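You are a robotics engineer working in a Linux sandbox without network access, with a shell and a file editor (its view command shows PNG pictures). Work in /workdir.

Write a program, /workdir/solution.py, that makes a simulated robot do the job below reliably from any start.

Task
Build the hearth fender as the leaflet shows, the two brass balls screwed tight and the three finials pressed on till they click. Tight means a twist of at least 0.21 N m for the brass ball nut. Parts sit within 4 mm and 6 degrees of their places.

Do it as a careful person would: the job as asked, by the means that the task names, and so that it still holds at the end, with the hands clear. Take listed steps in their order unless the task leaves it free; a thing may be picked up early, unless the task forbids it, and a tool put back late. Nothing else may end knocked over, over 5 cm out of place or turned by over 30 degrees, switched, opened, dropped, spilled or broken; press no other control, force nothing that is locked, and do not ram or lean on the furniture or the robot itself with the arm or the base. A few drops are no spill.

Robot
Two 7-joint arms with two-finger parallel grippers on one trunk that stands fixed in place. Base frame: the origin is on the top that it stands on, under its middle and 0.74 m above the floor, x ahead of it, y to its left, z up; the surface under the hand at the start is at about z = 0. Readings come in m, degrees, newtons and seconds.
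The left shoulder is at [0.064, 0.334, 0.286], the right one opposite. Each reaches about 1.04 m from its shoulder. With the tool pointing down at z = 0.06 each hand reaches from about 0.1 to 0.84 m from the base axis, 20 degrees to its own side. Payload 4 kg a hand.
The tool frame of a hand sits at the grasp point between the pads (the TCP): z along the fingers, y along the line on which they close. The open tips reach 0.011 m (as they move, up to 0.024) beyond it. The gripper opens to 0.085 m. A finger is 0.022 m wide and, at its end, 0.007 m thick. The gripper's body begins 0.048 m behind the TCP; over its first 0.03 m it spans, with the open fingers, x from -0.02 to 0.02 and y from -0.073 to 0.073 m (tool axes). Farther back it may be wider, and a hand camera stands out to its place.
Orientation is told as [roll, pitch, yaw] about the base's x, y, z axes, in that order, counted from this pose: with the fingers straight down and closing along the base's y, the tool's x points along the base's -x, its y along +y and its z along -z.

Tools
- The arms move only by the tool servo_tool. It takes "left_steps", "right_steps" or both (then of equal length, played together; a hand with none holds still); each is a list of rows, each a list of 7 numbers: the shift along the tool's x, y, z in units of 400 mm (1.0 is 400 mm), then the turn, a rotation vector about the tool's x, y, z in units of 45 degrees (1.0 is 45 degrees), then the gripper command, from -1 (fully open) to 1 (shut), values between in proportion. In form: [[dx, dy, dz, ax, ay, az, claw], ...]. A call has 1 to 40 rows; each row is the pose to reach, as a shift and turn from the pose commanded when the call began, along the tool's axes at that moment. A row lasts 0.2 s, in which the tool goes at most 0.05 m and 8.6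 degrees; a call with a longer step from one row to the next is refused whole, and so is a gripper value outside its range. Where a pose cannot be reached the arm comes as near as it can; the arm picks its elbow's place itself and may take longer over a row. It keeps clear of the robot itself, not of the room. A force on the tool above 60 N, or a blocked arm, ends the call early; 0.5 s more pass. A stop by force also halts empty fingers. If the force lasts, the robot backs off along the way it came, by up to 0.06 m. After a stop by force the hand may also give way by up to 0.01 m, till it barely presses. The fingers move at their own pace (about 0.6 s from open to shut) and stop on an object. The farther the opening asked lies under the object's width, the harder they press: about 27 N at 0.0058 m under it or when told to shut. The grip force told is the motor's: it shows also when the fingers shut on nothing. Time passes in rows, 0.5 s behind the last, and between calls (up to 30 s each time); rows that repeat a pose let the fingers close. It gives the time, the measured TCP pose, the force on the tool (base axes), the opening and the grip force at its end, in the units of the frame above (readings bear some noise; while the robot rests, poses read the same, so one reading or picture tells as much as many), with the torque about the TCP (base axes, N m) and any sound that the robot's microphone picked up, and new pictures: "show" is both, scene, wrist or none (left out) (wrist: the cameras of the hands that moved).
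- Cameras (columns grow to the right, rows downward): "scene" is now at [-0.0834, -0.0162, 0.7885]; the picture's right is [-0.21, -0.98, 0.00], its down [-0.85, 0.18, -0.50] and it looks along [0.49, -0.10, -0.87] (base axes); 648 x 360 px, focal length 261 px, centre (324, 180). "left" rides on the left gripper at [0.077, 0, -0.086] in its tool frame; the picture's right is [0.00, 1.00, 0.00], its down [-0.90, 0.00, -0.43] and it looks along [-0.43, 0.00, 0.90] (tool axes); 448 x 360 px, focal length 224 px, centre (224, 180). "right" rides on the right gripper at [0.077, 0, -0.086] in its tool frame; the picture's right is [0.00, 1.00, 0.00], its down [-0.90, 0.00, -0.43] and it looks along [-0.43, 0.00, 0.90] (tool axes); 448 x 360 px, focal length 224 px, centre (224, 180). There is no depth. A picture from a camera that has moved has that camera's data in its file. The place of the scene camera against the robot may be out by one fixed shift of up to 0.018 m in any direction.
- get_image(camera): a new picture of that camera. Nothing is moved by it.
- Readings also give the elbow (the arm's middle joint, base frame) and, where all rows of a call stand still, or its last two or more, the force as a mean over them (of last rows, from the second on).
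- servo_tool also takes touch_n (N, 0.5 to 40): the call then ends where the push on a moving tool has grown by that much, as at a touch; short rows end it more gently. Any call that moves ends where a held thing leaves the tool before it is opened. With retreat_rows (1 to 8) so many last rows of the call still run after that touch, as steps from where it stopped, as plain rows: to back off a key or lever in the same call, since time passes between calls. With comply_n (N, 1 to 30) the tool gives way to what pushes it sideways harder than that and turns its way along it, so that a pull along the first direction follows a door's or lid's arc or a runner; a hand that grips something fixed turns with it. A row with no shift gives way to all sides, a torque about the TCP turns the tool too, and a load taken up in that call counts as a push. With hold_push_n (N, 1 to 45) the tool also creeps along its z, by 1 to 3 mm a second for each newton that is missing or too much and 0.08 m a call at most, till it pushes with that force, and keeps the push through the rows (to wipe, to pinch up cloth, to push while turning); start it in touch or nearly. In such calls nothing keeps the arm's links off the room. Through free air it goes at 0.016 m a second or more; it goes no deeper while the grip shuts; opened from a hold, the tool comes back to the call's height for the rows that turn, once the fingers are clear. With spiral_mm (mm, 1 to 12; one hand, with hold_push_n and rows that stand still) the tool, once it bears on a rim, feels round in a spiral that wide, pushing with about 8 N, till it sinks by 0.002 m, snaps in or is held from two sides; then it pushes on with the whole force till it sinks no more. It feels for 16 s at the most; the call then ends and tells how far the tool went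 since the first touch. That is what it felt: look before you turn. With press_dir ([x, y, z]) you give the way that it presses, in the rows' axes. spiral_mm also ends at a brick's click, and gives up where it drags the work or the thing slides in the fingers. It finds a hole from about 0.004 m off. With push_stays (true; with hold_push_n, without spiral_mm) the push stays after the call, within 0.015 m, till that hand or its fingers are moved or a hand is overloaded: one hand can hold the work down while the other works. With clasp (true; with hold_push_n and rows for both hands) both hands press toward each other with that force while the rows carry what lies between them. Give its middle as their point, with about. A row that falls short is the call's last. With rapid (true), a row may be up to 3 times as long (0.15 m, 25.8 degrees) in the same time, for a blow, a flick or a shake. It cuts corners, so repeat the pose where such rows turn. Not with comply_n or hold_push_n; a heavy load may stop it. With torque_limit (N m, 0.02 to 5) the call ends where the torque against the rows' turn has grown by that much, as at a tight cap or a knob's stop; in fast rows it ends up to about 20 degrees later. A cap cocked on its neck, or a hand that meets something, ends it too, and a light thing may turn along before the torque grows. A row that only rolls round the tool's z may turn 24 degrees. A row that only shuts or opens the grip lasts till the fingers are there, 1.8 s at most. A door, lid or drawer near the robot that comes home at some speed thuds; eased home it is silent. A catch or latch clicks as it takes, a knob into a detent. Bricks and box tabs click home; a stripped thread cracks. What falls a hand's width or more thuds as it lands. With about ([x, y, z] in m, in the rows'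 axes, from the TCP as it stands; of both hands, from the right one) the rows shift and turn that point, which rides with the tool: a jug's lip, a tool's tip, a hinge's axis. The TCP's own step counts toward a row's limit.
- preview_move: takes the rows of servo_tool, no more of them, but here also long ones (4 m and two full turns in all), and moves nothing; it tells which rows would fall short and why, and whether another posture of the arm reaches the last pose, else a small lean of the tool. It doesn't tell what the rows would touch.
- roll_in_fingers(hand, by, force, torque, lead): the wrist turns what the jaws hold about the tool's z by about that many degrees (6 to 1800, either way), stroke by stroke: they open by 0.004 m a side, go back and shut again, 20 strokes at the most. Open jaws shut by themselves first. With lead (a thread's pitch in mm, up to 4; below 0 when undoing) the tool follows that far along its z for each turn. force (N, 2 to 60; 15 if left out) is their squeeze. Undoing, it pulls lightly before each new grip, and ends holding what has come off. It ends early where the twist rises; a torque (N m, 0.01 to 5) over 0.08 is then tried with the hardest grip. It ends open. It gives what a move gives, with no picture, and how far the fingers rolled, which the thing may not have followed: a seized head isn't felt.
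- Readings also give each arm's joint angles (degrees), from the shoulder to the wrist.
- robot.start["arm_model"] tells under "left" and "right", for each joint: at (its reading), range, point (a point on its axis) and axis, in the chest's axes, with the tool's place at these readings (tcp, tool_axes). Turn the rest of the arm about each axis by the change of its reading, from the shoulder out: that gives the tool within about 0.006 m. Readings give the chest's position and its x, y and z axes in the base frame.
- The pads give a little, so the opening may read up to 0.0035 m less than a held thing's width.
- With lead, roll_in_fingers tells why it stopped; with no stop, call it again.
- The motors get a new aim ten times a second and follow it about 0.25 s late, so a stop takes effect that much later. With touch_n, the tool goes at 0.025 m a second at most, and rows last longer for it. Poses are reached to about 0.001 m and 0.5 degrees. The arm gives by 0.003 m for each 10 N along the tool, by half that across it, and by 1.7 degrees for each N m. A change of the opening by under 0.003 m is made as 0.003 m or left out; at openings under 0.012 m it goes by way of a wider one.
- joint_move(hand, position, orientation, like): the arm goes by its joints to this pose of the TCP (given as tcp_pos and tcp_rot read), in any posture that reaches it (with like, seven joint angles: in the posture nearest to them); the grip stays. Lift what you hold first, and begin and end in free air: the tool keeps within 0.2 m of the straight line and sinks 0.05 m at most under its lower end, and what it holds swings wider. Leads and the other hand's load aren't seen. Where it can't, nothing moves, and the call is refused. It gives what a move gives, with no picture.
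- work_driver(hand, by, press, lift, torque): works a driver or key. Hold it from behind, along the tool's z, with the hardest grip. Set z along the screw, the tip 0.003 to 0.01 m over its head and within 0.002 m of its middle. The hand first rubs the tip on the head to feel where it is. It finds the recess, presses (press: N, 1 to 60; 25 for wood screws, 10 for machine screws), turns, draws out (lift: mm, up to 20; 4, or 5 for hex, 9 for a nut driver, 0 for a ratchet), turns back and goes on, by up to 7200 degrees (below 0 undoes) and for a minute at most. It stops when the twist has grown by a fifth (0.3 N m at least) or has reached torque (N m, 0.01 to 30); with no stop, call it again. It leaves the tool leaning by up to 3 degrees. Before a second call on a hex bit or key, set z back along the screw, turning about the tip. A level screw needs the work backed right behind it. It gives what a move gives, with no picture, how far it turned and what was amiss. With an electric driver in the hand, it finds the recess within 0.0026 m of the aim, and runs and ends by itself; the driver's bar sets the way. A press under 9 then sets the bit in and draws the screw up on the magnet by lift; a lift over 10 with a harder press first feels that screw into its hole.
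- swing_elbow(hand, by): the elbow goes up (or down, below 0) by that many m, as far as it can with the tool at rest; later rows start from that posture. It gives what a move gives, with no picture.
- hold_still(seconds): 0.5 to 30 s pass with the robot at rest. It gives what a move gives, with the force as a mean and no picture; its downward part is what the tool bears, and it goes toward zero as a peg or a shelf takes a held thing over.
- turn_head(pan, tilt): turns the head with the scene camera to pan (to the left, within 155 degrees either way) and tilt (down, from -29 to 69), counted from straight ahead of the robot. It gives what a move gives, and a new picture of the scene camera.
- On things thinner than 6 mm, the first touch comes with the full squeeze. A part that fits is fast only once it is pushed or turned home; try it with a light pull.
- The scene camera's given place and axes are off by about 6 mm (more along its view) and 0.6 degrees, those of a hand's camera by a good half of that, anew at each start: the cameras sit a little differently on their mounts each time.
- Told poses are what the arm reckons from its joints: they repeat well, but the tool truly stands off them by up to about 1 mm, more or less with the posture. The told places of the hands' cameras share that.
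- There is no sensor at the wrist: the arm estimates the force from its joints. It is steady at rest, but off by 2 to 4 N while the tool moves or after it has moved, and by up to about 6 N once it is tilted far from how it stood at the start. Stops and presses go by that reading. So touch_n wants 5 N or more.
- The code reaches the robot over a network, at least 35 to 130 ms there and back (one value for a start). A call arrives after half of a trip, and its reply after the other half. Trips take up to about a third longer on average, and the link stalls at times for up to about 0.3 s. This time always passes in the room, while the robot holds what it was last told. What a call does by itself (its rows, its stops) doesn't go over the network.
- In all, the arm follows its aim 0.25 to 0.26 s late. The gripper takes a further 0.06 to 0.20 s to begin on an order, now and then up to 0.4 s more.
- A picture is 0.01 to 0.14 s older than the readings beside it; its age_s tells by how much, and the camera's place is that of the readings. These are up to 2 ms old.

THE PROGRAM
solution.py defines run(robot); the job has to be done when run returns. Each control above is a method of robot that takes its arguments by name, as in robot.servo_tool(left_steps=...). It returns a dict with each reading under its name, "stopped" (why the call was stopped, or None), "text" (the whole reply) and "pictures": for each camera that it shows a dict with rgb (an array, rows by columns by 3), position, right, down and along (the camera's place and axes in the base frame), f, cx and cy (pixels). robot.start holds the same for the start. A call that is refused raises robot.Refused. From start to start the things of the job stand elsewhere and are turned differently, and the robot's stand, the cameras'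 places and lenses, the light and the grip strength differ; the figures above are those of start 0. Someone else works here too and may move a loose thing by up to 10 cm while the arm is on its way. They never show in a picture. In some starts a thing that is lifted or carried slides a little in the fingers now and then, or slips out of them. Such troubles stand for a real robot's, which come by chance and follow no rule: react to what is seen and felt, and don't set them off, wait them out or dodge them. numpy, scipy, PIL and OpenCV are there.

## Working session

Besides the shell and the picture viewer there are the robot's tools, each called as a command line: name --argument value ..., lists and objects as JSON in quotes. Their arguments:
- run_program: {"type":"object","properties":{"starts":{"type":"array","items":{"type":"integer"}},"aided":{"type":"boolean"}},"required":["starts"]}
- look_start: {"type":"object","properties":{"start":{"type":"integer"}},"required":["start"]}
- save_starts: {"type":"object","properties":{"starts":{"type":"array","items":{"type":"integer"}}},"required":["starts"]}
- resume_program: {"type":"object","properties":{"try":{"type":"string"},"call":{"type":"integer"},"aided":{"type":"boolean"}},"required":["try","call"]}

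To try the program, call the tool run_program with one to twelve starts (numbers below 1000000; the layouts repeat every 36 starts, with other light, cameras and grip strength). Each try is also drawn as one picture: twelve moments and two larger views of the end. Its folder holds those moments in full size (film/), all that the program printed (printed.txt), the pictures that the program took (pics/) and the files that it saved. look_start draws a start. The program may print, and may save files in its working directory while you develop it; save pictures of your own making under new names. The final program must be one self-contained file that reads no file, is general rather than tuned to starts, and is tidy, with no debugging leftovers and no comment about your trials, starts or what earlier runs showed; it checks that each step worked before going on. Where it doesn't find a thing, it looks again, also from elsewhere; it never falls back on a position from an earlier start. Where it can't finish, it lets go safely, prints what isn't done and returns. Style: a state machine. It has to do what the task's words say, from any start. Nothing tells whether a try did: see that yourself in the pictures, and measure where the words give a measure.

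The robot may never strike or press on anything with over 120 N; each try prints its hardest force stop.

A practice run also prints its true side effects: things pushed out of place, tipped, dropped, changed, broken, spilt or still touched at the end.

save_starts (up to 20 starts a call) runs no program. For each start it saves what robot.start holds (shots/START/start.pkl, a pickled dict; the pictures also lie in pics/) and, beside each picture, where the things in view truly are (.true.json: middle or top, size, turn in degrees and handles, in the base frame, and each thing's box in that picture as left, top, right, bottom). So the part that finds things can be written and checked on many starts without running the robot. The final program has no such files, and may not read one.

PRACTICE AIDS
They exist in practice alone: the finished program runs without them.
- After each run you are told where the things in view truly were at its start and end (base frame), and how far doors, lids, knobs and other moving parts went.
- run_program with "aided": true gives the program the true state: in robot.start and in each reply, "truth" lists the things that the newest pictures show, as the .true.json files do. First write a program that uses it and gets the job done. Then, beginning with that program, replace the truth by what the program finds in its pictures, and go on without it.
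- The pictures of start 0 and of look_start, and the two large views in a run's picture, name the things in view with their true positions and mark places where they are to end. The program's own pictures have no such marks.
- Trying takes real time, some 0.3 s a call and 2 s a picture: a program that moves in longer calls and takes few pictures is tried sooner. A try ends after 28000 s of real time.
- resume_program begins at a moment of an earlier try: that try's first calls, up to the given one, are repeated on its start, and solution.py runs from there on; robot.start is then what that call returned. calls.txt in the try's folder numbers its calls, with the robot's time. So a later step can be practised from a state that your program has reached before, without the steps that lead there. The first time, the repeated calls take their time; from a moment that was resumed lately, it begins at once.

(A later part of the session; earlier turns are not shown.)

View /tmp/m0.png

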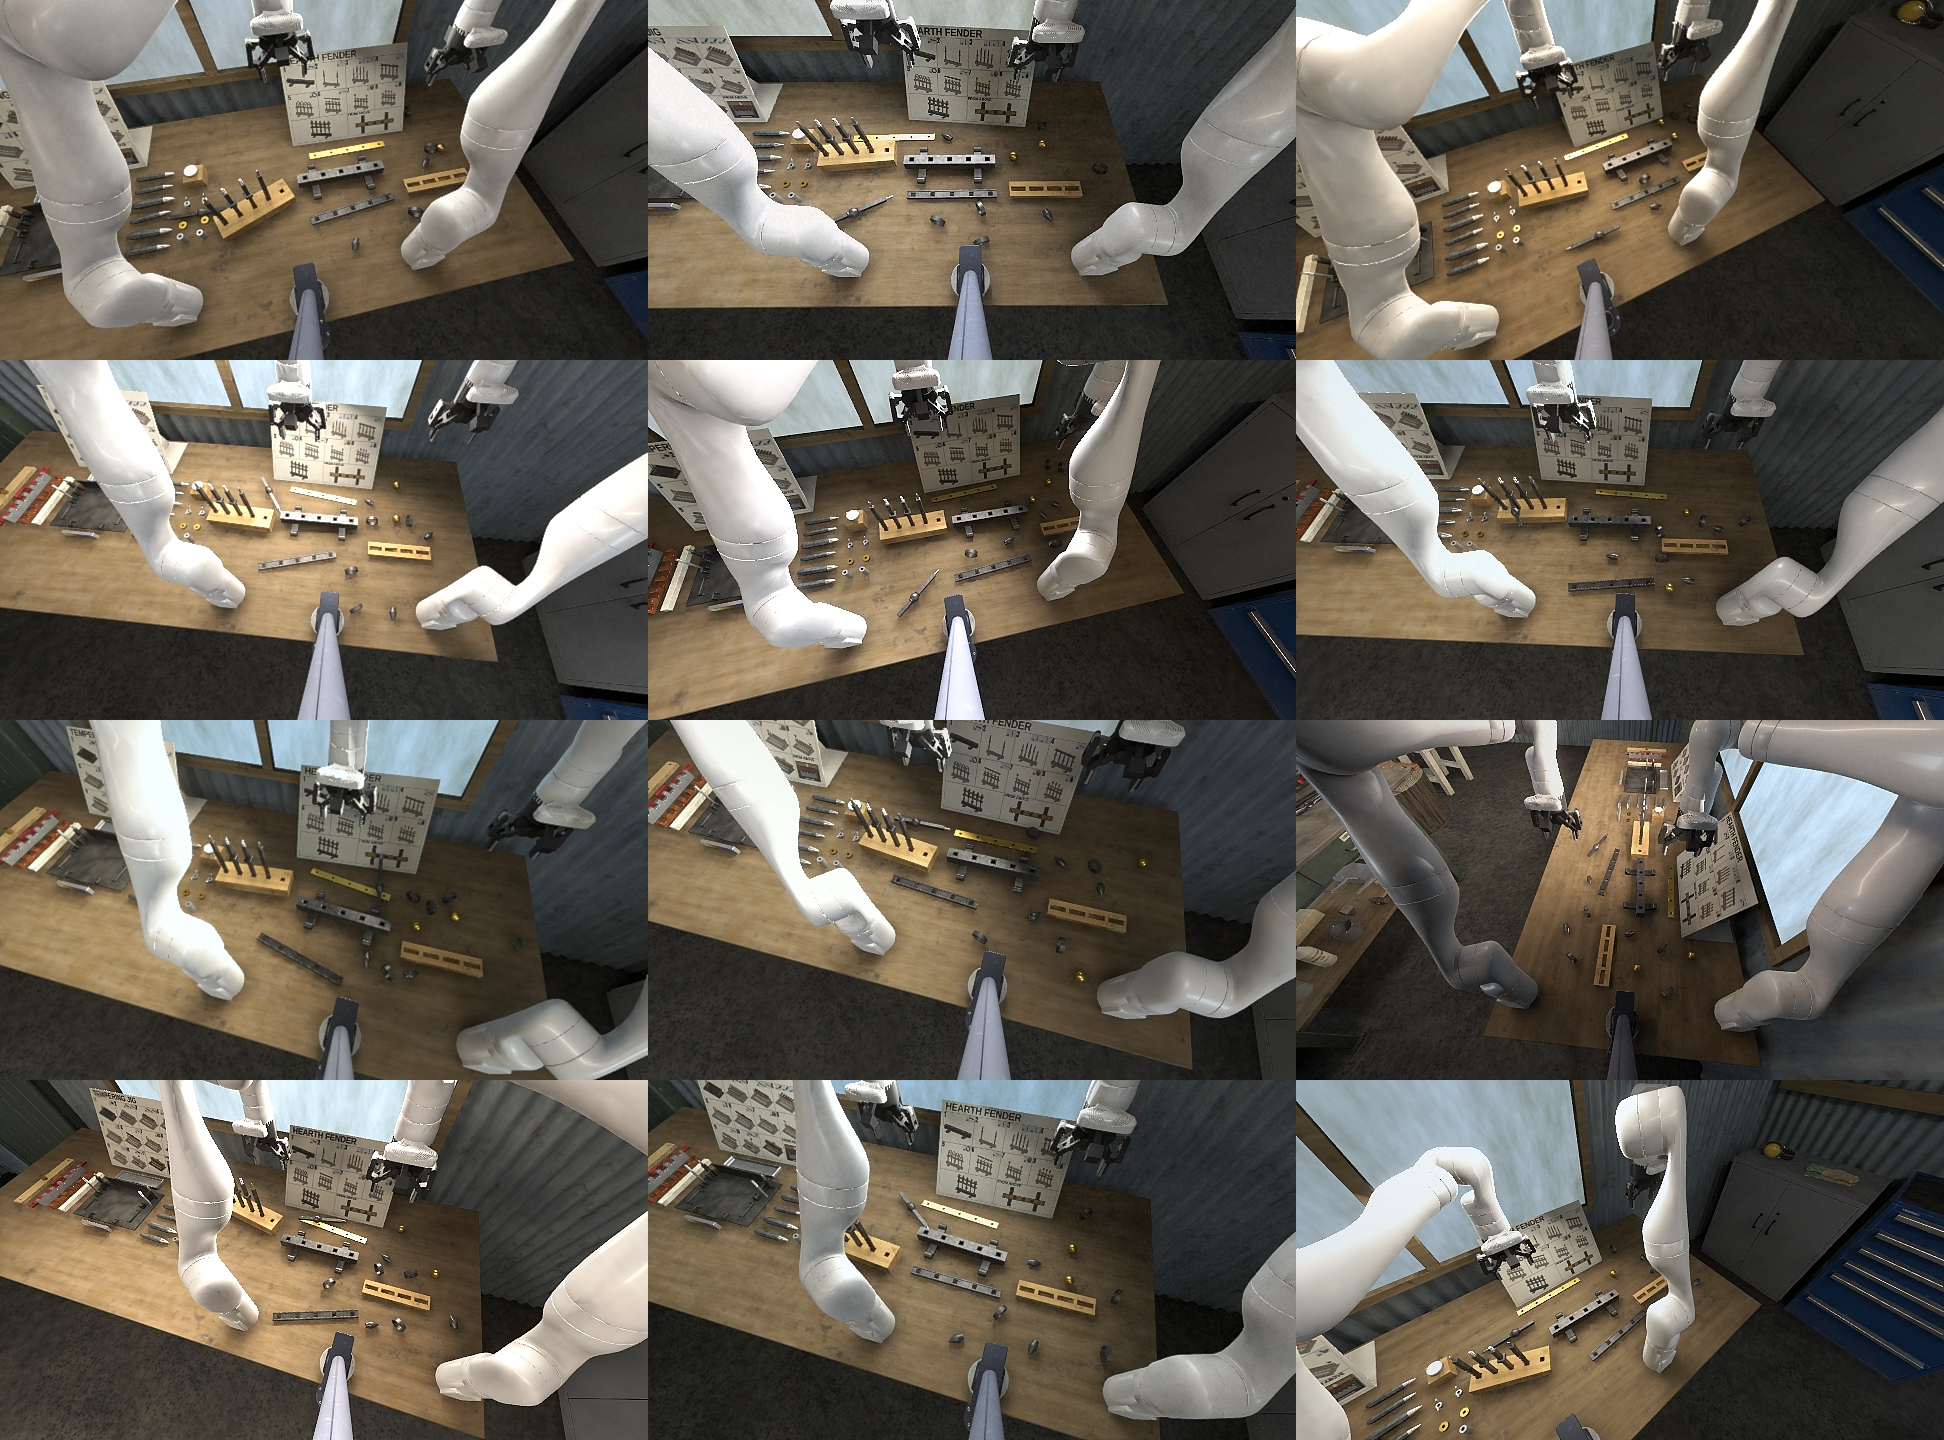

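View /tmp/m1.png

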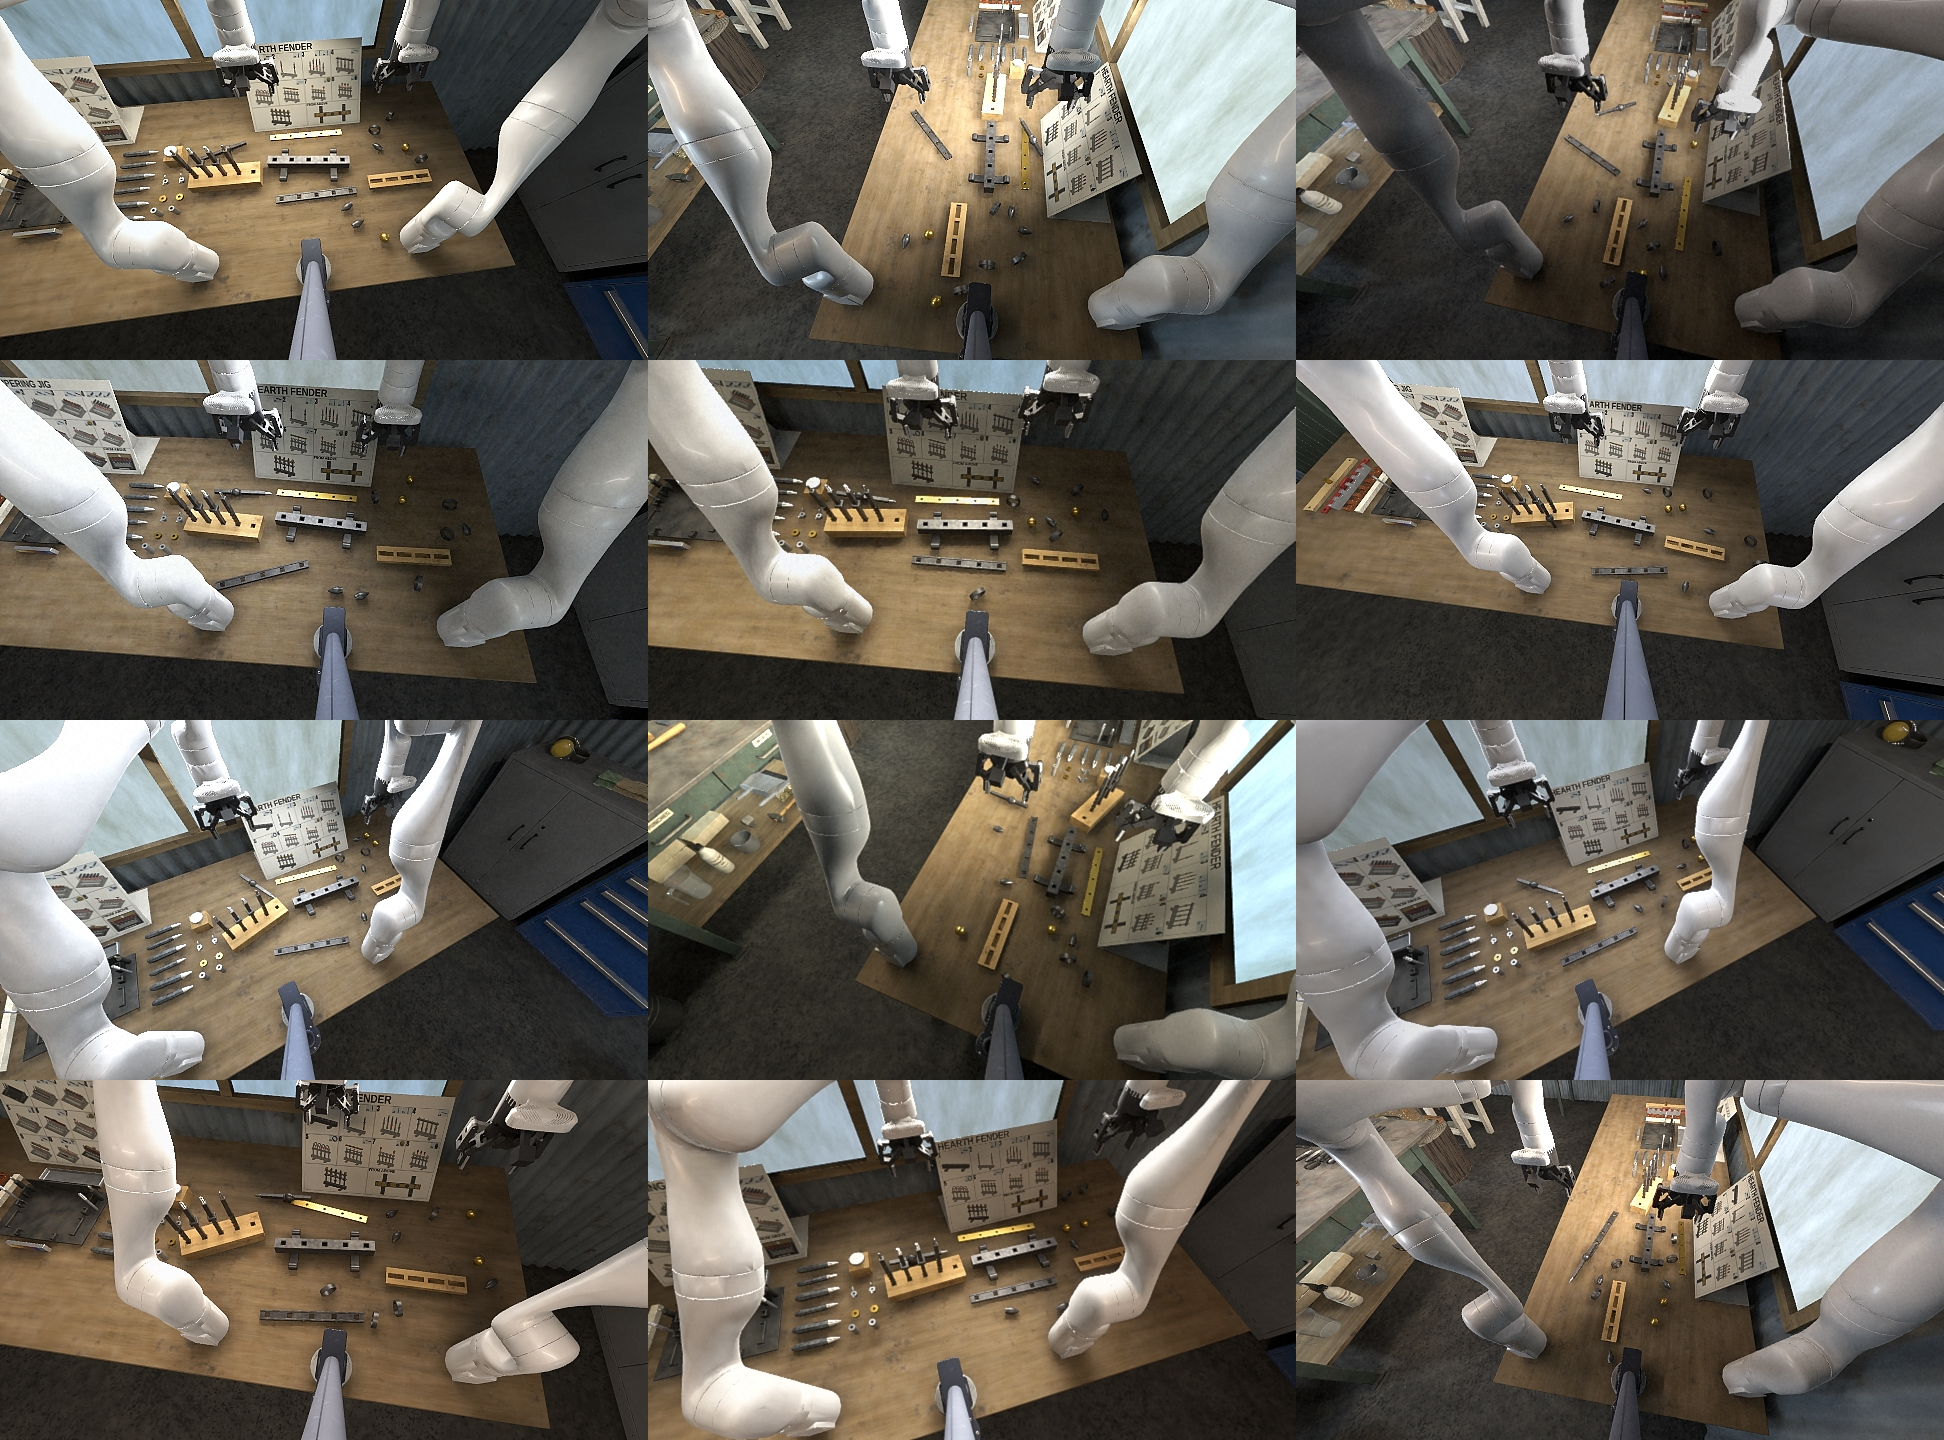

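View /tmp/m2.png

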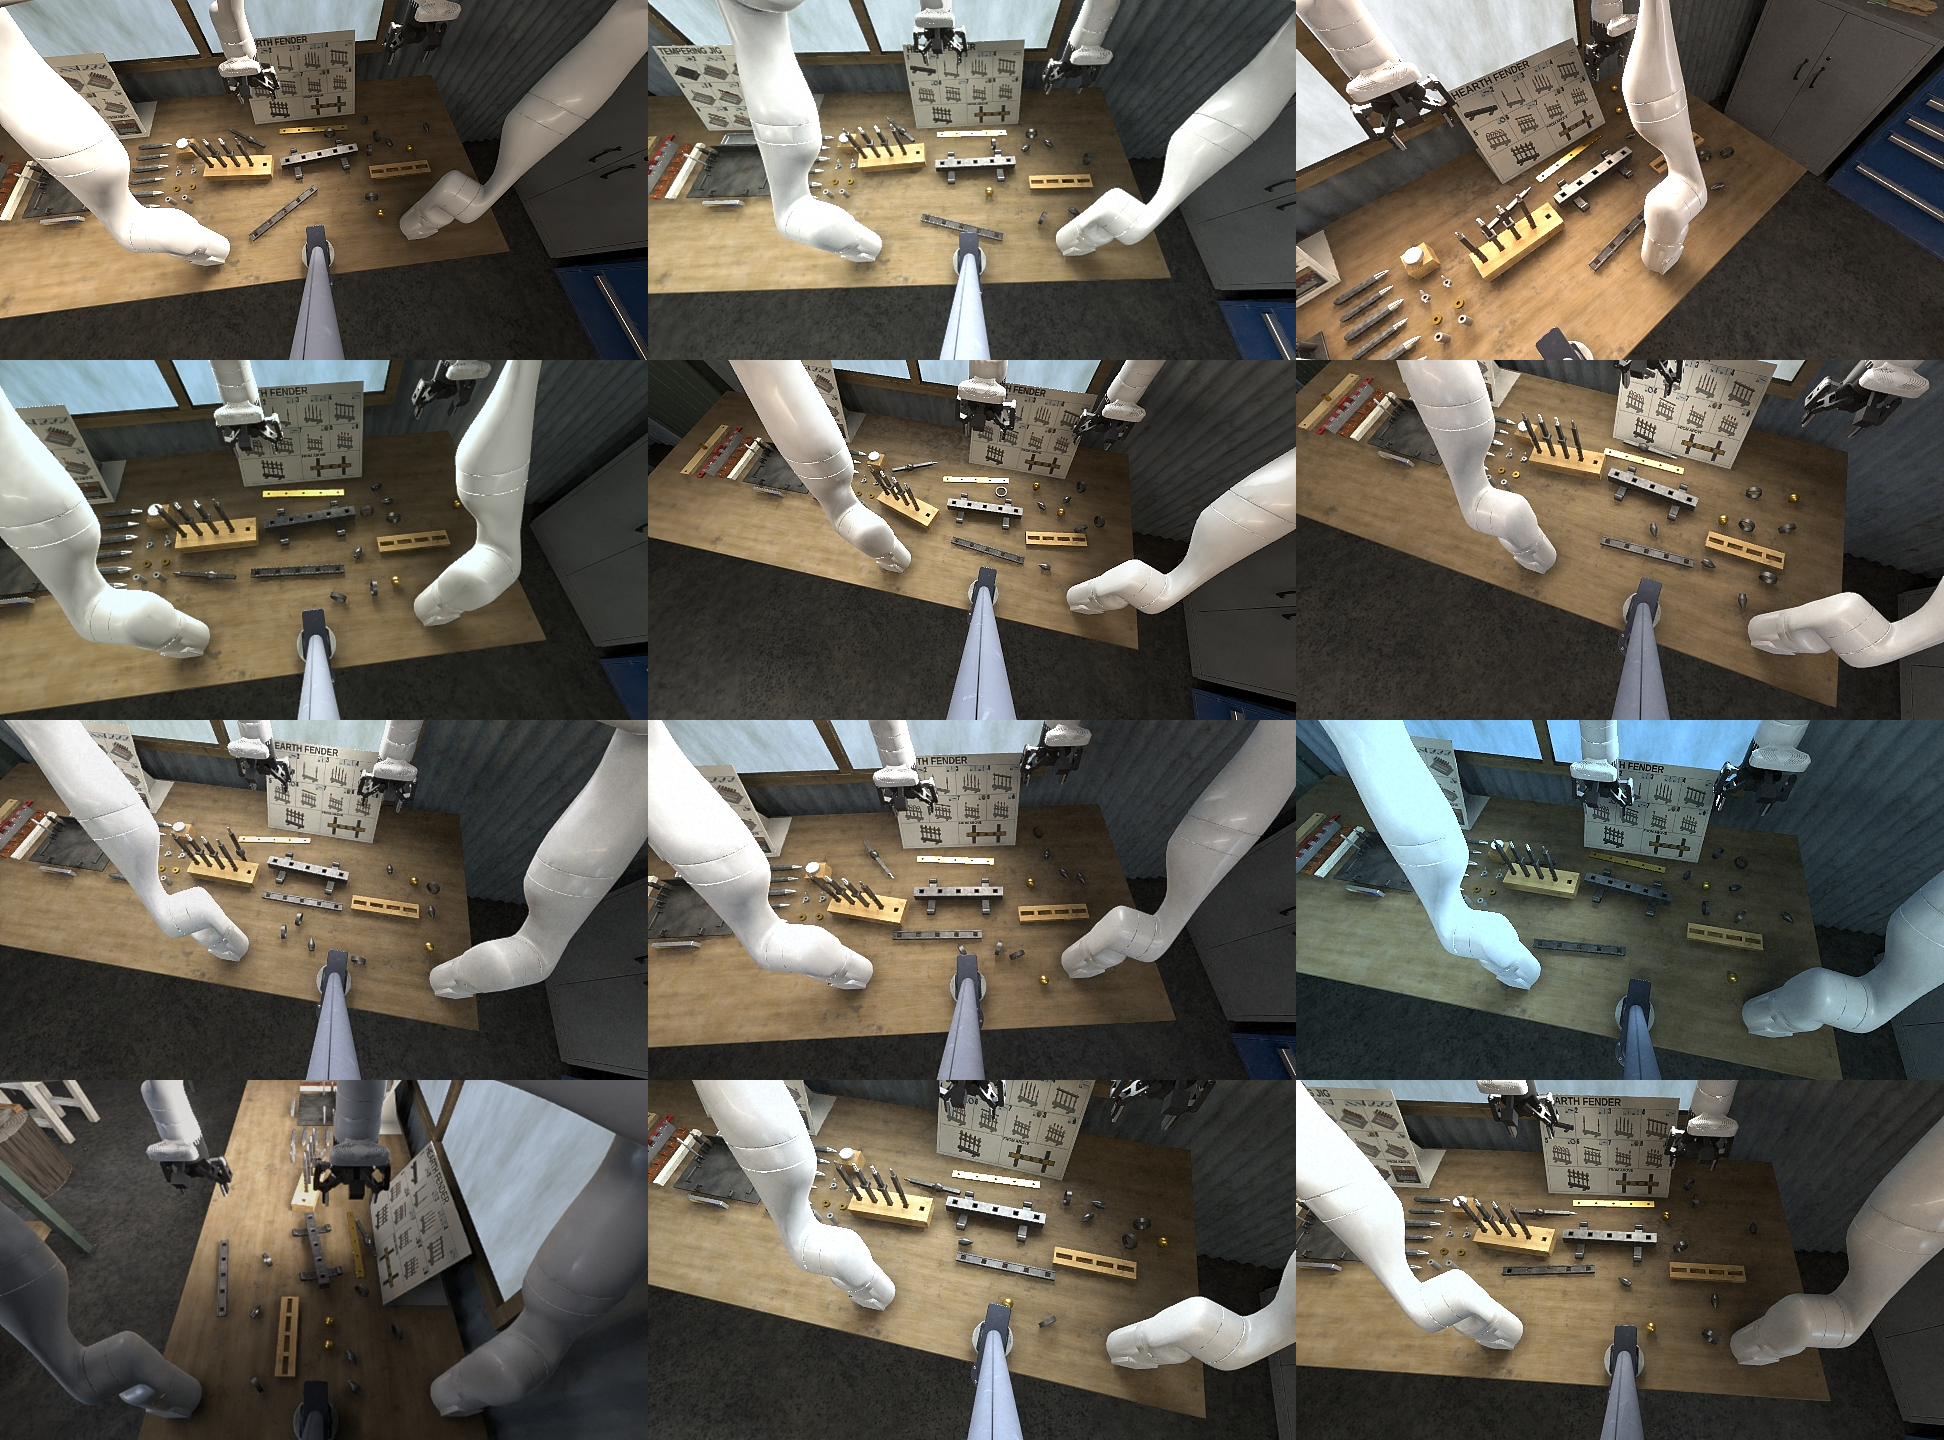

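```bash
cd /workdir; cat > /tmp/l.py <<'E'
import json,glob,pickle
import numpy as np
for s in range(36):
    seen={}
    for c in ['scene','left','right']:
        d=json.load(open(f'shots/{s}/pics/000_{c}.true.json'))
        for t in d['things']:
            seen[(t['name'],tuple(t['centre']))]=t
    st=pickle.load(open(f'shots/{s}/start.pkl','rb'))
    o=f'{s:2d} '
    for n in ['fender base','channel rail','brass rail','knuckled bar']:
        for k,t in seen.items():
            if k[0]==n: o+=f"{n[:4]} {t['centre'][0]:.2f},{t['centre'][1]:.2f},{t['centre'][2]*1000:.0f} y{t['yaw']:.0f} t{t['tilt']} | "
    odd=[(t['name'][:8],t['tilt'],t['centre'][2]) for t in seen.values() if (t['name']=='forged ring' and (t['tilt']>1 or t['centre'][2]!=0.023)) or (t['name']=='bud finial' and (t['tilt']!=89 or t['centre'][2]!=0.012)) or (t['name'] in('brass ball nut','twisted bar','collared post') and t['tilt']>0)]
    print(o,odd)
E
python3 /tmp/l.py
```

```text
 0 fend 0.35,-0.17,23 y-91 t0 | chan 0.23,-0.18,6 y-84 t0 | bras 0.46,-0.22,4 y-90 t0 | knuc 0.32,0.31,13 y-32 t95 |  [('forged r', 11, 0.023)]
 1 fend 0.36,0.07,23 y-90 t0 | chan 0.26,0.06,6 y-89 t0 | bras 0.47,0.26,4 y91 t0 | knuc 0.21,0.33,13 y28 t95 |  []
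 2 fend 0.38,-0.32,23 y-90 t0 | chan 0.23,-0.28,6 y-90 t0 | bras 0.51,-0.20,4 y-89 t0 | knuc 0.16,-0.04,13 y179 t95 |  []
 3 fend 0.36,0.07,23 y-90 t0 | chan 0.20,0.13,6 y-74 t0 | bras 0.49,0.06,4 y-99 t0 | knuc 0.47,0.28,13 y-55 t95 |  []
 4 fend 0.36,-0.19,23 y-91 t0 | chan 0.16,-0.15,6 y94 t0 | bras 0.51,-0.12,4 y-87 t0 | knuc 0.13,0.11,13 y42 t95 |  []
 5 fend 0.35,0.06,23 y-89 t0 | chan 0.13,0.05,6 y-84 t0 | bras 0.49,-0.01,4 y-94 t0 | knuc 0.38,0.41,52 y121 t97 |  [('twisted ', 4, 0.106), ('forged r', 2, 0.023)]
 6 fend 0.33,0.07,23 y-94 t0 | chan 0.17,0.16,6 y75 t0 | bras 0.46,0.07,4 y-99 t0 | knuc 0.49,-0.03,30 y-171 t76 |  []
 7 fend 0.36,0.07,23 y-90 t0 | chan 0.24,0.22,6 y-95 t0 | bras 0.46,0.08,4 y-91 t0 | knuc 0.47,0.33,13 y4 t95 |  []
 8 fend 0.52,-0.03,23 y-178 t0 | chan 0.61,0.11,6 y171 t0 | bras 0.53,-0.16,4 y178 t0 | knuc 0.77,0.19,13 y69 t95 |  []
 9 fend 0.36,0.17,23 y-90 t0 | chan 0.13,0.10,6 y-71 t0 | bras 0.48,0.14,4 y-97 t0 | knuc 0.50,0.19,19 y17 t100 |  []
10 fend 0.35,0.17,23 y-94 t0 | chan 0.24,0.16,6 y-91 t0 | bras 0.49,0.22,4 y-96 t0 | knuc 0.45,0.37,13 y-37 t95 |  []
11 fend 0.34,-0.23,23 y-93 t0 | chan 0.20,-0.29,6 y-86 t0 | bras 0.52,-0.15,4 y-90 t0 | knuc 0.44,0.04,13 y177 t95 |  []
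12 fend 0.37,-0.02,23 y83 t0 | chan 0.25,-0.04,6 y-89 t0 | bras 0.51,-0.02,4 y-91 t0 | knuc 0.46,0.30,13 y-165 t95 |  []
13 fend 0.52,-0.01,23 y-179 t0 | chan 0.62,0.22,6 y38 t0 | bras 0.54,-0.13,4 y179 t0 | knuc 0.63,-0.15,15 y113 t90 |  []
14 fend 0.50,-0.01,23 y-178 t0 | chan 0.50,0.25,6 y61 t0 | bras 0.33,-0.12,4 y178 t0 | knuc 0.75,0.21,13 y-149 t95 |  []
15 fend 0.36,0.06,23 y-95 t0 | chan 0.18,0.22,6 y109 t0 | bras 0.48,0.08,4 y-93 t0 | knuc 0.48,0.34,13 y5 t95 |  []
16 fend 0.35,0.06,23 y-86 t0 | chan 0.23,0.07,6 y-90 t0 | bras 0.46,0.09,4 y93 t0 | knuc 0.44,0.40,13 y-2 t95 |  []
17 fend 0.32,0.07,23 y-97 t0 | chan 0.14,0.00,6 y98 t0 | bras 0.47,0.21,4 y-94 t0 | knuc 0.28,0.32,98 y-133 t0 |  [('forged r', 105, 0.023)]
18 fend 0.35,-0.28,23 y-94 t0 | chan 0.18,-0.13,6 y73 t0 | bras 0.49,-0.26,4 y-99 t0 | knuc 0.52,-0.04,13 y-61 t95 |  []
19 fend 0.53,-0.03,23 y180 t0 | chan 0.57,0.09,6 y-172 t0 | bras 0.51,-0.14,4 y-179 t0 | knuc 0.76,0.24,13 y165 t95 |  []
20 fend 0.37,-0.28,23 y-90 t0 | chan 0.18,-0.09,6 y90 t0 | bras 0.49,-0.31,4 y-94 t0 | knuc 0.51,0.03,13 y-42 t95 |  []
21 fend 0.33,0.06,23 y-84 t0 | chan 0.12,0.07,6 y-84 t0 | bras 0.48,0.08,4 y-99 t0 | knuc 0.50,0.23,19 y175 t99 |  []
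22 fend 0.36,-0.28,23 y-90 t0 | chan 0.24,-0.24,6 y-92 t0 | bras 0.47,-0.26,4 y-93 t0 | knuc 0.44,0.02,13 y3 t95 |  []
23 fend 0.53,-0.01,23 y179 t0 | chan 0.56,0.19,6 y-15 t0 | bras 0.54,-0.15,4 y2 t0 | knuc 0.39,0.24,15 y-108 t96 |  [('forged r', 40, 0.023)]
24 fend 0.35,-0.04,23 y-84 t0 | chan 0.16,0.10,6 y124 t0 | bras 0.50,-0.04,4 y-93 t0 | knuc 0.48,0.24,13 y143 t95 |  []
25 fend 0.34,-0.03,23 y91 t0 | chan 0.12,0.03,6 y74 t0 | bras 0.50,-0.02,4 y-90 t0 | knuc 0.53,0.27,13 y-137 t95 |  [('forged r', 118, 0.023)]
26 fend 0.36,-0.36,23 y-89 t0 | chan 0.17,-0.31,6 y-83 t0 | bras 0.50,-0.36,4 y96 t0 | knuc 0.45,-0.10,13 y18 t95 |  []
27 fend 0.38,-0.02,23 y-87 t0 | chan 0.22,0.03,6 y-94 t0 | bras 0.50,-0.01,4 y85 t0 | knuc 0.23,0.31,13 y168 t95 |  []
28 fend 0.32,0.06,23 y-87 t0 | chan 0.17,0.02,6 y85 t0 | bras 0.46,0.12,4 y-80 t0 | knuc 0.47,0.40,13 y30 t95 |  [('forged r', 90, 0.006)]
29 fend 0.37,0.08,23 y-94 t0 | chan 0.17,0.04,6 y-87 t0 | bras 0.48,0.14,4 y-89 t0 | knuc 0.53,0.13,13 y28 t95 |  []
30 fend 0.36,0.15,23 y-95 t0 | chan 0.25,0.15,6 y-91 t0 | bras 0.49,0.31,4 y98 t0 | knuc 0.37,0.38,98 y59 t0 |  []
31 fend 0.30,0.02,23 y88 t0 | chan 0.16,0.09,6 y-92 t0 | bras 0.44,0.03,4 y-95 t0 | knuc 0.46,0.31,13 y-52 t95 |  []
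32 fend 0.38,0.08,23 y-96 t0 | chan 0.16,0.19,6 y95 t0 | bras 0.50,0.11,4 y85 t0 | knuc 0.42,0.45,13 y-169 t95 |  []
33 fend 0.50,0.01,23 y-169 t0 | chan 0.41,0.29,6 y9 t0 | bras 0.54,-0.13,4 y-176 t0 | knuc 0.56,-0.16,13 y106 t95 |  []
34 fend 0.36,0.07,23 y-90 t0 | chan 0.21,0.01,6 y90 t0 | bras 0.49,0.09,4 y-87 t0 | knuc 0.42,0.28,13 y172 t95 |  []
35 fend 0.36,0.07,23 y-90 t0 | chan 0.25,0.24,6 y-85 t0 | bras 0.51,0.06,4 y-88 t0 | knuc 0.46,0.28,13 y5 t95 |  []
```

```bash
mkdir -p /workdir/dev; cd /workdir; cat > dev/lib0.py <<'E'
import numpy as np, pickle, json
from scipy.spatial.transform import Rotation as Rot
R0=np.diag([-1.,1.,-1.])
def rot_of(rpy): return Rot.from_euler('xyz',rpy,degrees=True).as_matrix()@R0
def rpy_of(R): return Rot.from_matrix(R@R0.T).as_euler('xyz',degrees=True)
def unit(v): v=np.array(v,float); return v/np.linalg.norm(v)
CAM_P=np.array([0.077,0,-0.086])
CAM_R=np.array([[0,1,0],unit([-0.9027,0,-0.4302]),unit([-0.4302,0,0.9027])]).T
class Arm:
    def __init__(s,robot,side):
        s.r=robot; s.side=side; s.grip=-1; s.upd(robot.start)
    def upd(s,o):
        s.o=o; s.p=np.array(o[s.side+'_tcp_pos']); s.R=rot_of(o[s.side+'_tcp_rot'])
        s.f=np.array(o[s.side+'_contact_force']); s.gap=o[s.side+'_finger_gap']; s.q=o[s.side+'_joint angles']
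        return o
    def rows(s,p,R,step=0.04,turn=8,grip=None,hold=0):
        if grip is not None: s.grip=grip
        d=s.R.T@(np.array(p)-s.p); w=Rot.from_matrix(s.R.T@R).as_rotvec(degrees=True)
        n=max(1,int(np.ceil(max(np.linalg.norm(d)/step,np.linalg.norm(w)/turn))))
        return [list(map(float,np.r_[d*min(k,n)/n/0.4,w*min(k,n)/n/45,s.grip])) for k in range(1,n+1+hold)]
    def go(s,p,R=None,step=0.04,turn=8,grip=None,hold=0,**kw):
        if R is None: R=s.R
        rows=s.rows(p,R,step,turn,grip,hold)
        o=s.upd(s.r.servo_tool(**{s.side+'_steps':rows[:40]},**kw))
        if len(rows)>40 and not o['stopped']: return s.go(p,R,step,turn,grip,hold,**kw)
        return o
    def jump(s,p,R,**kw):
        return s.upd(s.r.joint_move(hand=s.side,position=list(map(float,p)),orientation=list(map(float,rpy_of(R))),**kw))
    def cam_pose(s,c,along,down):
        z=unit(along); y=unit(np.array(down)-z*np.dot(down,z)); x=np.cross(y,z)
        R=np.array([x,y,z]).T@CAM_R.T
        return np.array(c)-R@CAM_P,R
E
cat > solution.py <<'E'
import sys,os,time
sys.path.insert(0,'/workdir/dev')
from lib0 import *
def run(robot):
    print(os.getcwd(), sys.version, [a for a in dir(robot) if not a.startswith('_')])
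    print(robot.start.keys())
    print(robot.start.get('truth'))
    a=Arm(robot,'right')
    for c,al in [((0.36,-0.29,0.30),(1,0,-0.55)),((0.42,-0.21,0.30),(1,0,-0.55)),((0.42,-0.36,0.30),(1,0,-0.55)),((0.42,-0.36,0.22),(1,0,-0.55)),((0.42,-0.21,0.22),(1,0,-0.55))]:
        p,R=a.cam_pose(c,al,(0,0,1))
        print(p,rpy_of(R))
        if c[0]<0.4:
            o=robot.preview_move(right_steps=a.rows(p,R)); print(o)
        t=time.time()
        o=a.go(p,R,show='wrist'); print(o['text'],time.time()-t); print(o.keys())
    print(o.get('truth'))
E
```

```text
(no output)
```

look_start --start 17

```text
time: 0.0
left_tcp_pos: [0.4179, 0.1909, 0.3158]
left_tcp_rot: [0.0, 0.0, 0.0]
left_contact_force: [0.0, 0.0, 0.0]
left_moment: [0.0, 0.0, 0.0]
left_finger_gap: 0.0851
left_grasp_force: 0.1
left_joint angles: [0.3, 12.5, -25.9, 92.1, 5.5, 76.7, 153.1]
left_elbow: [0.148, 0.3361, 0.6971]
right_tcp_pos: [0.4346, -0.1501, 0.3354]
right_tcp_rot: [0.0, 0.0, 0.0]
right_contact_force: [0.0, 0.0, 0.0]
right_moment: [0.0, 0.0, 0.0]
right_finger_gap: 0.0851
right_grasp_force: 0.0
right_joint angles: [-3.3, 18.7, -40.5, 83.4, 12.2, 82.3, 142.7]
right_elbow: [0.1911, -0.344, 0.6861]
chest position: [0.0001, 0.0001, 0.2857]
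chest axes: [[1.0, 0.0004, 0.0], [-0.0004, 1.0, 0.0], [0.0, 0.0, 1.0]]
head pan, tilt: [7.0, 65.3]
pictures: runs/003_start17/pics/000_scene.png, runs/003_start17/pics/000_right.png, runs/003_start17/pics/000_left.png
```

run_program --starts '[0]' --aided true

```text
start 0: the program ran to its end; ended at 10 s after 6 calls; force stops 0; side effects: none; picture: runs/004_start0/film.png
truly, at the start (base frame, m): fender base middle [0.354, -0.172, 0.023], turned -91.0 degrees; collared post middle [0.272, 0.162, 0.106], turned -68.0 degrees; twisted bar middle [0.254, 0.207, 0.106], turned -68.0 degrees; knuckled bar middle [0.319, 0.31, 0.013], turned -32.0 degrees; twisted bar middle [0.308, 0.073, 0.106], turned -68.0 degrees; collared post middle [0.29, 0.118, 0.106], turned -68.0 degrees; channel rail middle [0.233, -0.183, 0.006], turned -84.0 degrees; brass rail middle [0.461, -0.224, 0.004], turned -90.0 degrees; forged ring middle [0.173, -0.366, 0.023], turned -121.0 degrees; forged ring middle [0.345, -0.652, 0.023], turned -22.0 degrees; forged ring middle [0.58, -0.498, 0.023], turned -2.0 degrees; forged ring middle [0.392, -0.513, 0.023], turned -112.0 degrees; bud finial middle [0.115, -0.156, 0.012], turned -26.0 degrees; bud finial middle [0.343, -0.474, 0.012], turned -44.0 degrees; brass ball nut middle [0.391, -0.551, 0.018], turned -96.0 degrees; ring block middle [0.27, -0.485, 0.008], turned -90.0 degrees
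truly, at the end (base frame, m): fender base middle [0.354, -0.172, 0.023], turned -91.0 degrees; collared post middle [0.272, 0.162, 0.106], turned -68.0 degrees; twisted bar middle [0.254, 0.207, 0.106], turned -68.0 degrees; knuckled bar middle [0.319, 0.31, 0.013], turned -32.0 degrees; twisted bar middle [0.308, 0.073, 0.106], turned -68.0 degrees; collared post middle [0.29, 0.118, 0.106], turned -68.0 degrees; channel rail middle [0.233, -0.183, 0.006], turned -84.0 degrees; brass rail middle [0.461, -0.224, 0.004], turned -90.0 degrees; forged ring middle [0.173, -0.366, 0.023], turned -121.0 degrees; forged ring middle [0.345, -0.652, 0.023], turned -22.0 degrees; forged ring middle [0.58, -0.498, 0.023], turned -2.0 degrees; brass ball nut middle [0.195, -0.644, 0.018], turned 106.0 degrees; bud finial middle [0.115, -0.156, 0.012], turned -26.0 degrees; brass ball nut middle [0.391, -0.551, 0.018], turned -96.0 degrees; fender leaflet middle [0.61, -0.247, 0.133], turned -92.0 degrees; bar block middle [0.29, 0.118, 0.02], turned -68.0 degrees
ment', 'right_finger_gap', 'right_grasp_force', 'right_joint angles', 'right_elbow', "right joints allow a turn about the tool's z of", 'chest position', 'chest axes', 'head pan, tilt', 'truth', 'pictures'])
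[{'name': 'fender base', 'centre': [0.354, -0.172, 0.023], 'size': [0.29, 0.138, 0.046], 'yaw': -91.0, 'tilt': 0, 'foot_top_z': [0.0, 0.046]}, {'name': 'collared post', 'centre': [0.272, 0.162, 0.106], 'size': [0.022, 0.022, 0.196], 'yaw': -68.0, 'tilt': 0, 'foot_top_z': [0.008, 0.204]}, {'name': 'twisted bar', 'centre': [0.254, 0.207, 0.106], 'size': [0.015, 0.015, 0.197], 'yaw': -68.0, 'tilt': 0, 'foot_top_z': [0.008, 0.205]}, {'name': 'knuckled bar', 'centre': [0.319, 0.31, 0.013], 'size': [0.03, 0.03, 0.197], 'yaw': -32.0, 'tilt': 95, 'foot_top_z': [-0.012, 0.038]}, {'name': 'twisted bar', 'centre': [0.308, 0.073, 0.106], 'size': [0.015, 0.015, 0.197], 'yaw': -68.0, 'tilt': 0, 'foot_top_z': [0.008, 0.205]}, {'name': 'collared post', 'centre': [0.29, 0.118, 0.106], 'size': [0.022, 0.022, 0.196], 'yaw': -68.0, 'tilt': 0, 'foot_top_z': [0.008, 0.204]}, {'name': 'channel rail', 'centre': [0.233, -0.183, 0.006], 'size': [0.28, 0.026, 0.012], 'yaw': -84.0, 'tilt': 0, 'foot_top_z': [0.0, 0.012]}, {'name': 'brass rail', 'centre': [0.461, -0.224, 0.004], 'size': [0.28, 0.024, 0.008], 'yaw': -90.0, 'tilt': 0, 'foot_top_z': [0.0, 0.008]}, {'name': 'forged ring', 'centre': [0.173, -0.366, 0.023], 'size': [0.047, 0.012, 0.046], 'yaw': -121.0, 'tilt': 0, 'foot_top_z': [0.0, 0.046]}, {'name': 'forged ring', 'centre': [0.58, -0.498, 0.023], 'size': [0.047, 0.012, 0.046], 'yaw': -2.0, 'tilt': 0, 'foot_top_z': [0.0, 0.046]}, {'name': 'forged ring', 'centre': [0.392, -0.513, 0.023], 'size': [0.047, 0.012, 0.046], 'yaw': -112.0, 'tilt': 11, 'foot_top_z': [-0.004, 0.05]}, {'name': 'bud finial', 'centre': [0.115, -0.156, 0.012], 'size': [0.024, 0.024, 0.042], 'yaw': -26.0, 'tilt': 89, 'foot_top_z': [0.0, 0.024]}, {'name': 'bud finial', 'centre': [0.343, -0.474, 0.012], 'size': [0.024, 0.024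, 0.042], 'yaw': -44.0, 'tilt': 89, 'foot_top_z': [0.0, 0.024]}, {'name': 'brass ball nut', 'centre': [0.391, -0.551, 0.018], 'size': [0.031, 0.031, 0.035], 'yaw': -96.0, 'tilt': 0, 'foot_top_z': [0.0, 0.035]}, {'name': 'fender leaflet', 'centre': [0.61, -0.247, 0.133], 'size': [0.42, 0.193, 0.265], 'yaw': -92.0, 'tilt': 0, 'foot_top_z': [0.0, 0.265]}, {'name': 'bar block', 'centre': [0.29, 0.118, 0.02], 'size': [0.24, 0.08, 0.04], 'yaw': -68.0, 'tilt': 0, 'foot_top_z': [0.0, 0.04]}]
```

View /workdir/runs/003_start17/pics/000_left.png

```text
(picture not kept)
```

```bash
cd /workdir; ls runs/004_start0 runs/004_start0/pics; cut -c1-400 runs/004_start0/printed.txt | head -40; cat runs/004_start0/calls.txt | cut -c1-200
python3 -c "
from PIL import Image
import glob
fs=sorted(glob.glob('runs/004_start0/pics/*right.png'))[-4:]
W=Image.new('RGB',(448*4,360*4))
for i,f in enumerate([fs[0],fs[1],fs[3],fs[2]]):
    W.paste(Image.open(f).rotate(180).resize((896,720),Image.LANCZOS),((i%2)*896,(i//2)*720))
W.save('/tmp/a.png')
"
```

```text
runs/004_start0:
calls.txt
film
film.png
pics
printed.txt
solution.py

runs/004_start0/pics:
000_left.json
000_left.png
000_right.json
000_right.png
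000_scene.json
000_scene.png
002_right.json
002_right.png
003_right.json
003_right.png
005_right.json
005_right.png
006_right.json
006_right.png
007_right.json
007_right.png
/workdir/runs/004_start0 3.13.15 (main, Aug  5 2026, 12:25:43) [GCC 15.3.0] ['Refused', 'start']
dict_keys(['stopped', 'text', 'time', 'left_tcp_pos', 'left_tcp_rot', 'left_contact_force', 'left_moment', 'left_finger_gap', 'left_grasp_force', 'left_joint angles', 'left_elbow', 'right_tcp_pos', 'right_tcp_rot', 'right_contact_force', 'right_moment', 'right_finger_gap', 'right_grasp_force', 'right_joint angles', 'right_elbow', 'chest position', 'chest axes', 'head pan, tilt', 'truth', 'pictures
[{'name': 'fender base', 'centre': [0.354, -0.172, 0.023], 'size': [0.29, 0.138, 0.046], 'yaw': -91.0, 'tilt': 0, 'foot_top_z': [0.0, 0.046]}, {'name': 'collared post', 'centre': [0.272, 0.162, 0.106], 'size': [0.022, 0.022, 0.196], 'yaw': -68.0, 'tilt': 0, 'foot_top_z': [0.008, 0.204]}, {'name': 'twisted bar', 'centre': [0.254, 0.207, 0.106], 'size': [0.015, 0.015, 0.197], 'yaw': -68.0, 'tilt': 0
[ 0.47271851 -0.29        0.27510947] [  0.         -35.70812462   0.        ]
{'stopped': None, 'text': 'every row is in reach', 'every row is in reach': '', 'truth': [{'name': 'fender base', 'centre': [0.354, -0.172, 0.023], 'size': [0.29, 0.138, 0.046], 'yaw': -91.0, 'tilt': 0, 'foot_top_z': [0.0, 0.046]}, {'name': 'collared post', 'centre': [0.272, 0.162, 0.106], 'size': [0.022, 0.022, 0.196], 'yaw': -68.0, 'tilt': 0, 'foot_top_z': [0.008, 0.204]}, {'name': 'twisted bar'
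time: 3.3
left_tcp_pos: [0.4588, -0.0396, 0.3629]
left_tcp_rot: [-0.2, 0.0, 0.2]
left_contact_force: [-0.1, -0.3, 0.0]
left_moment: [0.05, 0.0, 0.0]
left_finger_gap: 0.0853
left_grasp_force: 0.0
left_joint angles: [46.0, 33.2, 7.7, 50.5, -4.4, 96.4, 139.7]
left_elbow: [0.224, 0.1668, 0.6371]
right_tcp_pos: [0.4722, -0.2906, 0.2754]
right_tcp_rot: [0.1, -35.7, -0.3]
right_contact_force: [1.1, -1.3, -3.1]
right_moment: [0.07, -0.27, 0.17]
right_finger_gap: 0.0853
right_grasp_force: 0.1
right_joint angles: [88.7, 36.3, 118.9, 129.6, -65.5, 51.3, -118.0]
right_elbow: [0.08, -0.077, 0.6219]
right joints allow a turn about the tool's z of: [60.0, -360.0]
chest position: [-0.0001, 0.0001, 0.2858]
chest axes: [[1.0, 0.0, 0.0], [0.0, 1.0, 0.0], [0.0, 0.0, 1.0]]
head pan, tilt: [-11.9, 60.2] 3.506507635116577
dict_keys(['stopped', 'text', 'time', 'left_tcp_pos', 'left_tcp_rot', 'left_contact_force', 'left_moment', 'left_finger_gap', 'left_grasp_force', 'left_joint angles', 'left_elbow', 'right_tcp_pos', 'right_tcp_rot', 'right_contact_force', 'right_moment', 'right_finger_gap', 'right_grasp_force', 'right_joint angles', 'right_elbow', "right joints allow a turn about the tool's z of", 'chest position',
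[ 0.53271851 -0.21        0.27510947] [  0.         -35.70812462   0.        ]
time: 5.2
left_tcp_pos: [0.4588, -0.0396, 0.3632]
left_tcp_rot: [-0.2, 0.0, 0.2]
left_contact_force: [-0.1, -0.3, 0.2]
left_moment: [0.04, 0.0, -0.02]
left_finger_gap: 0.0853
left_grasp_force: 0.1
left_joint angles: [46.0, 33.1, 7.7, 50.6, -4.4, 96.3, 139.7]
left_elbow: [0.2242, 0.1679, 0.6379]
right_tcp_pos: [0.532, -0.2095, 0.2755]
right_tcp_rot: [-0.3, -35.6, 0.5]
right_contact_force: [-0.4, 0.7, -1.5]
1 0.1 s preview_move
2 3.3 s servo_tool
3 5.2 s servo_tool
4 7.3 s servo_tool
5 8.3 s servo_tool
6 10.4 s servo_tool
```

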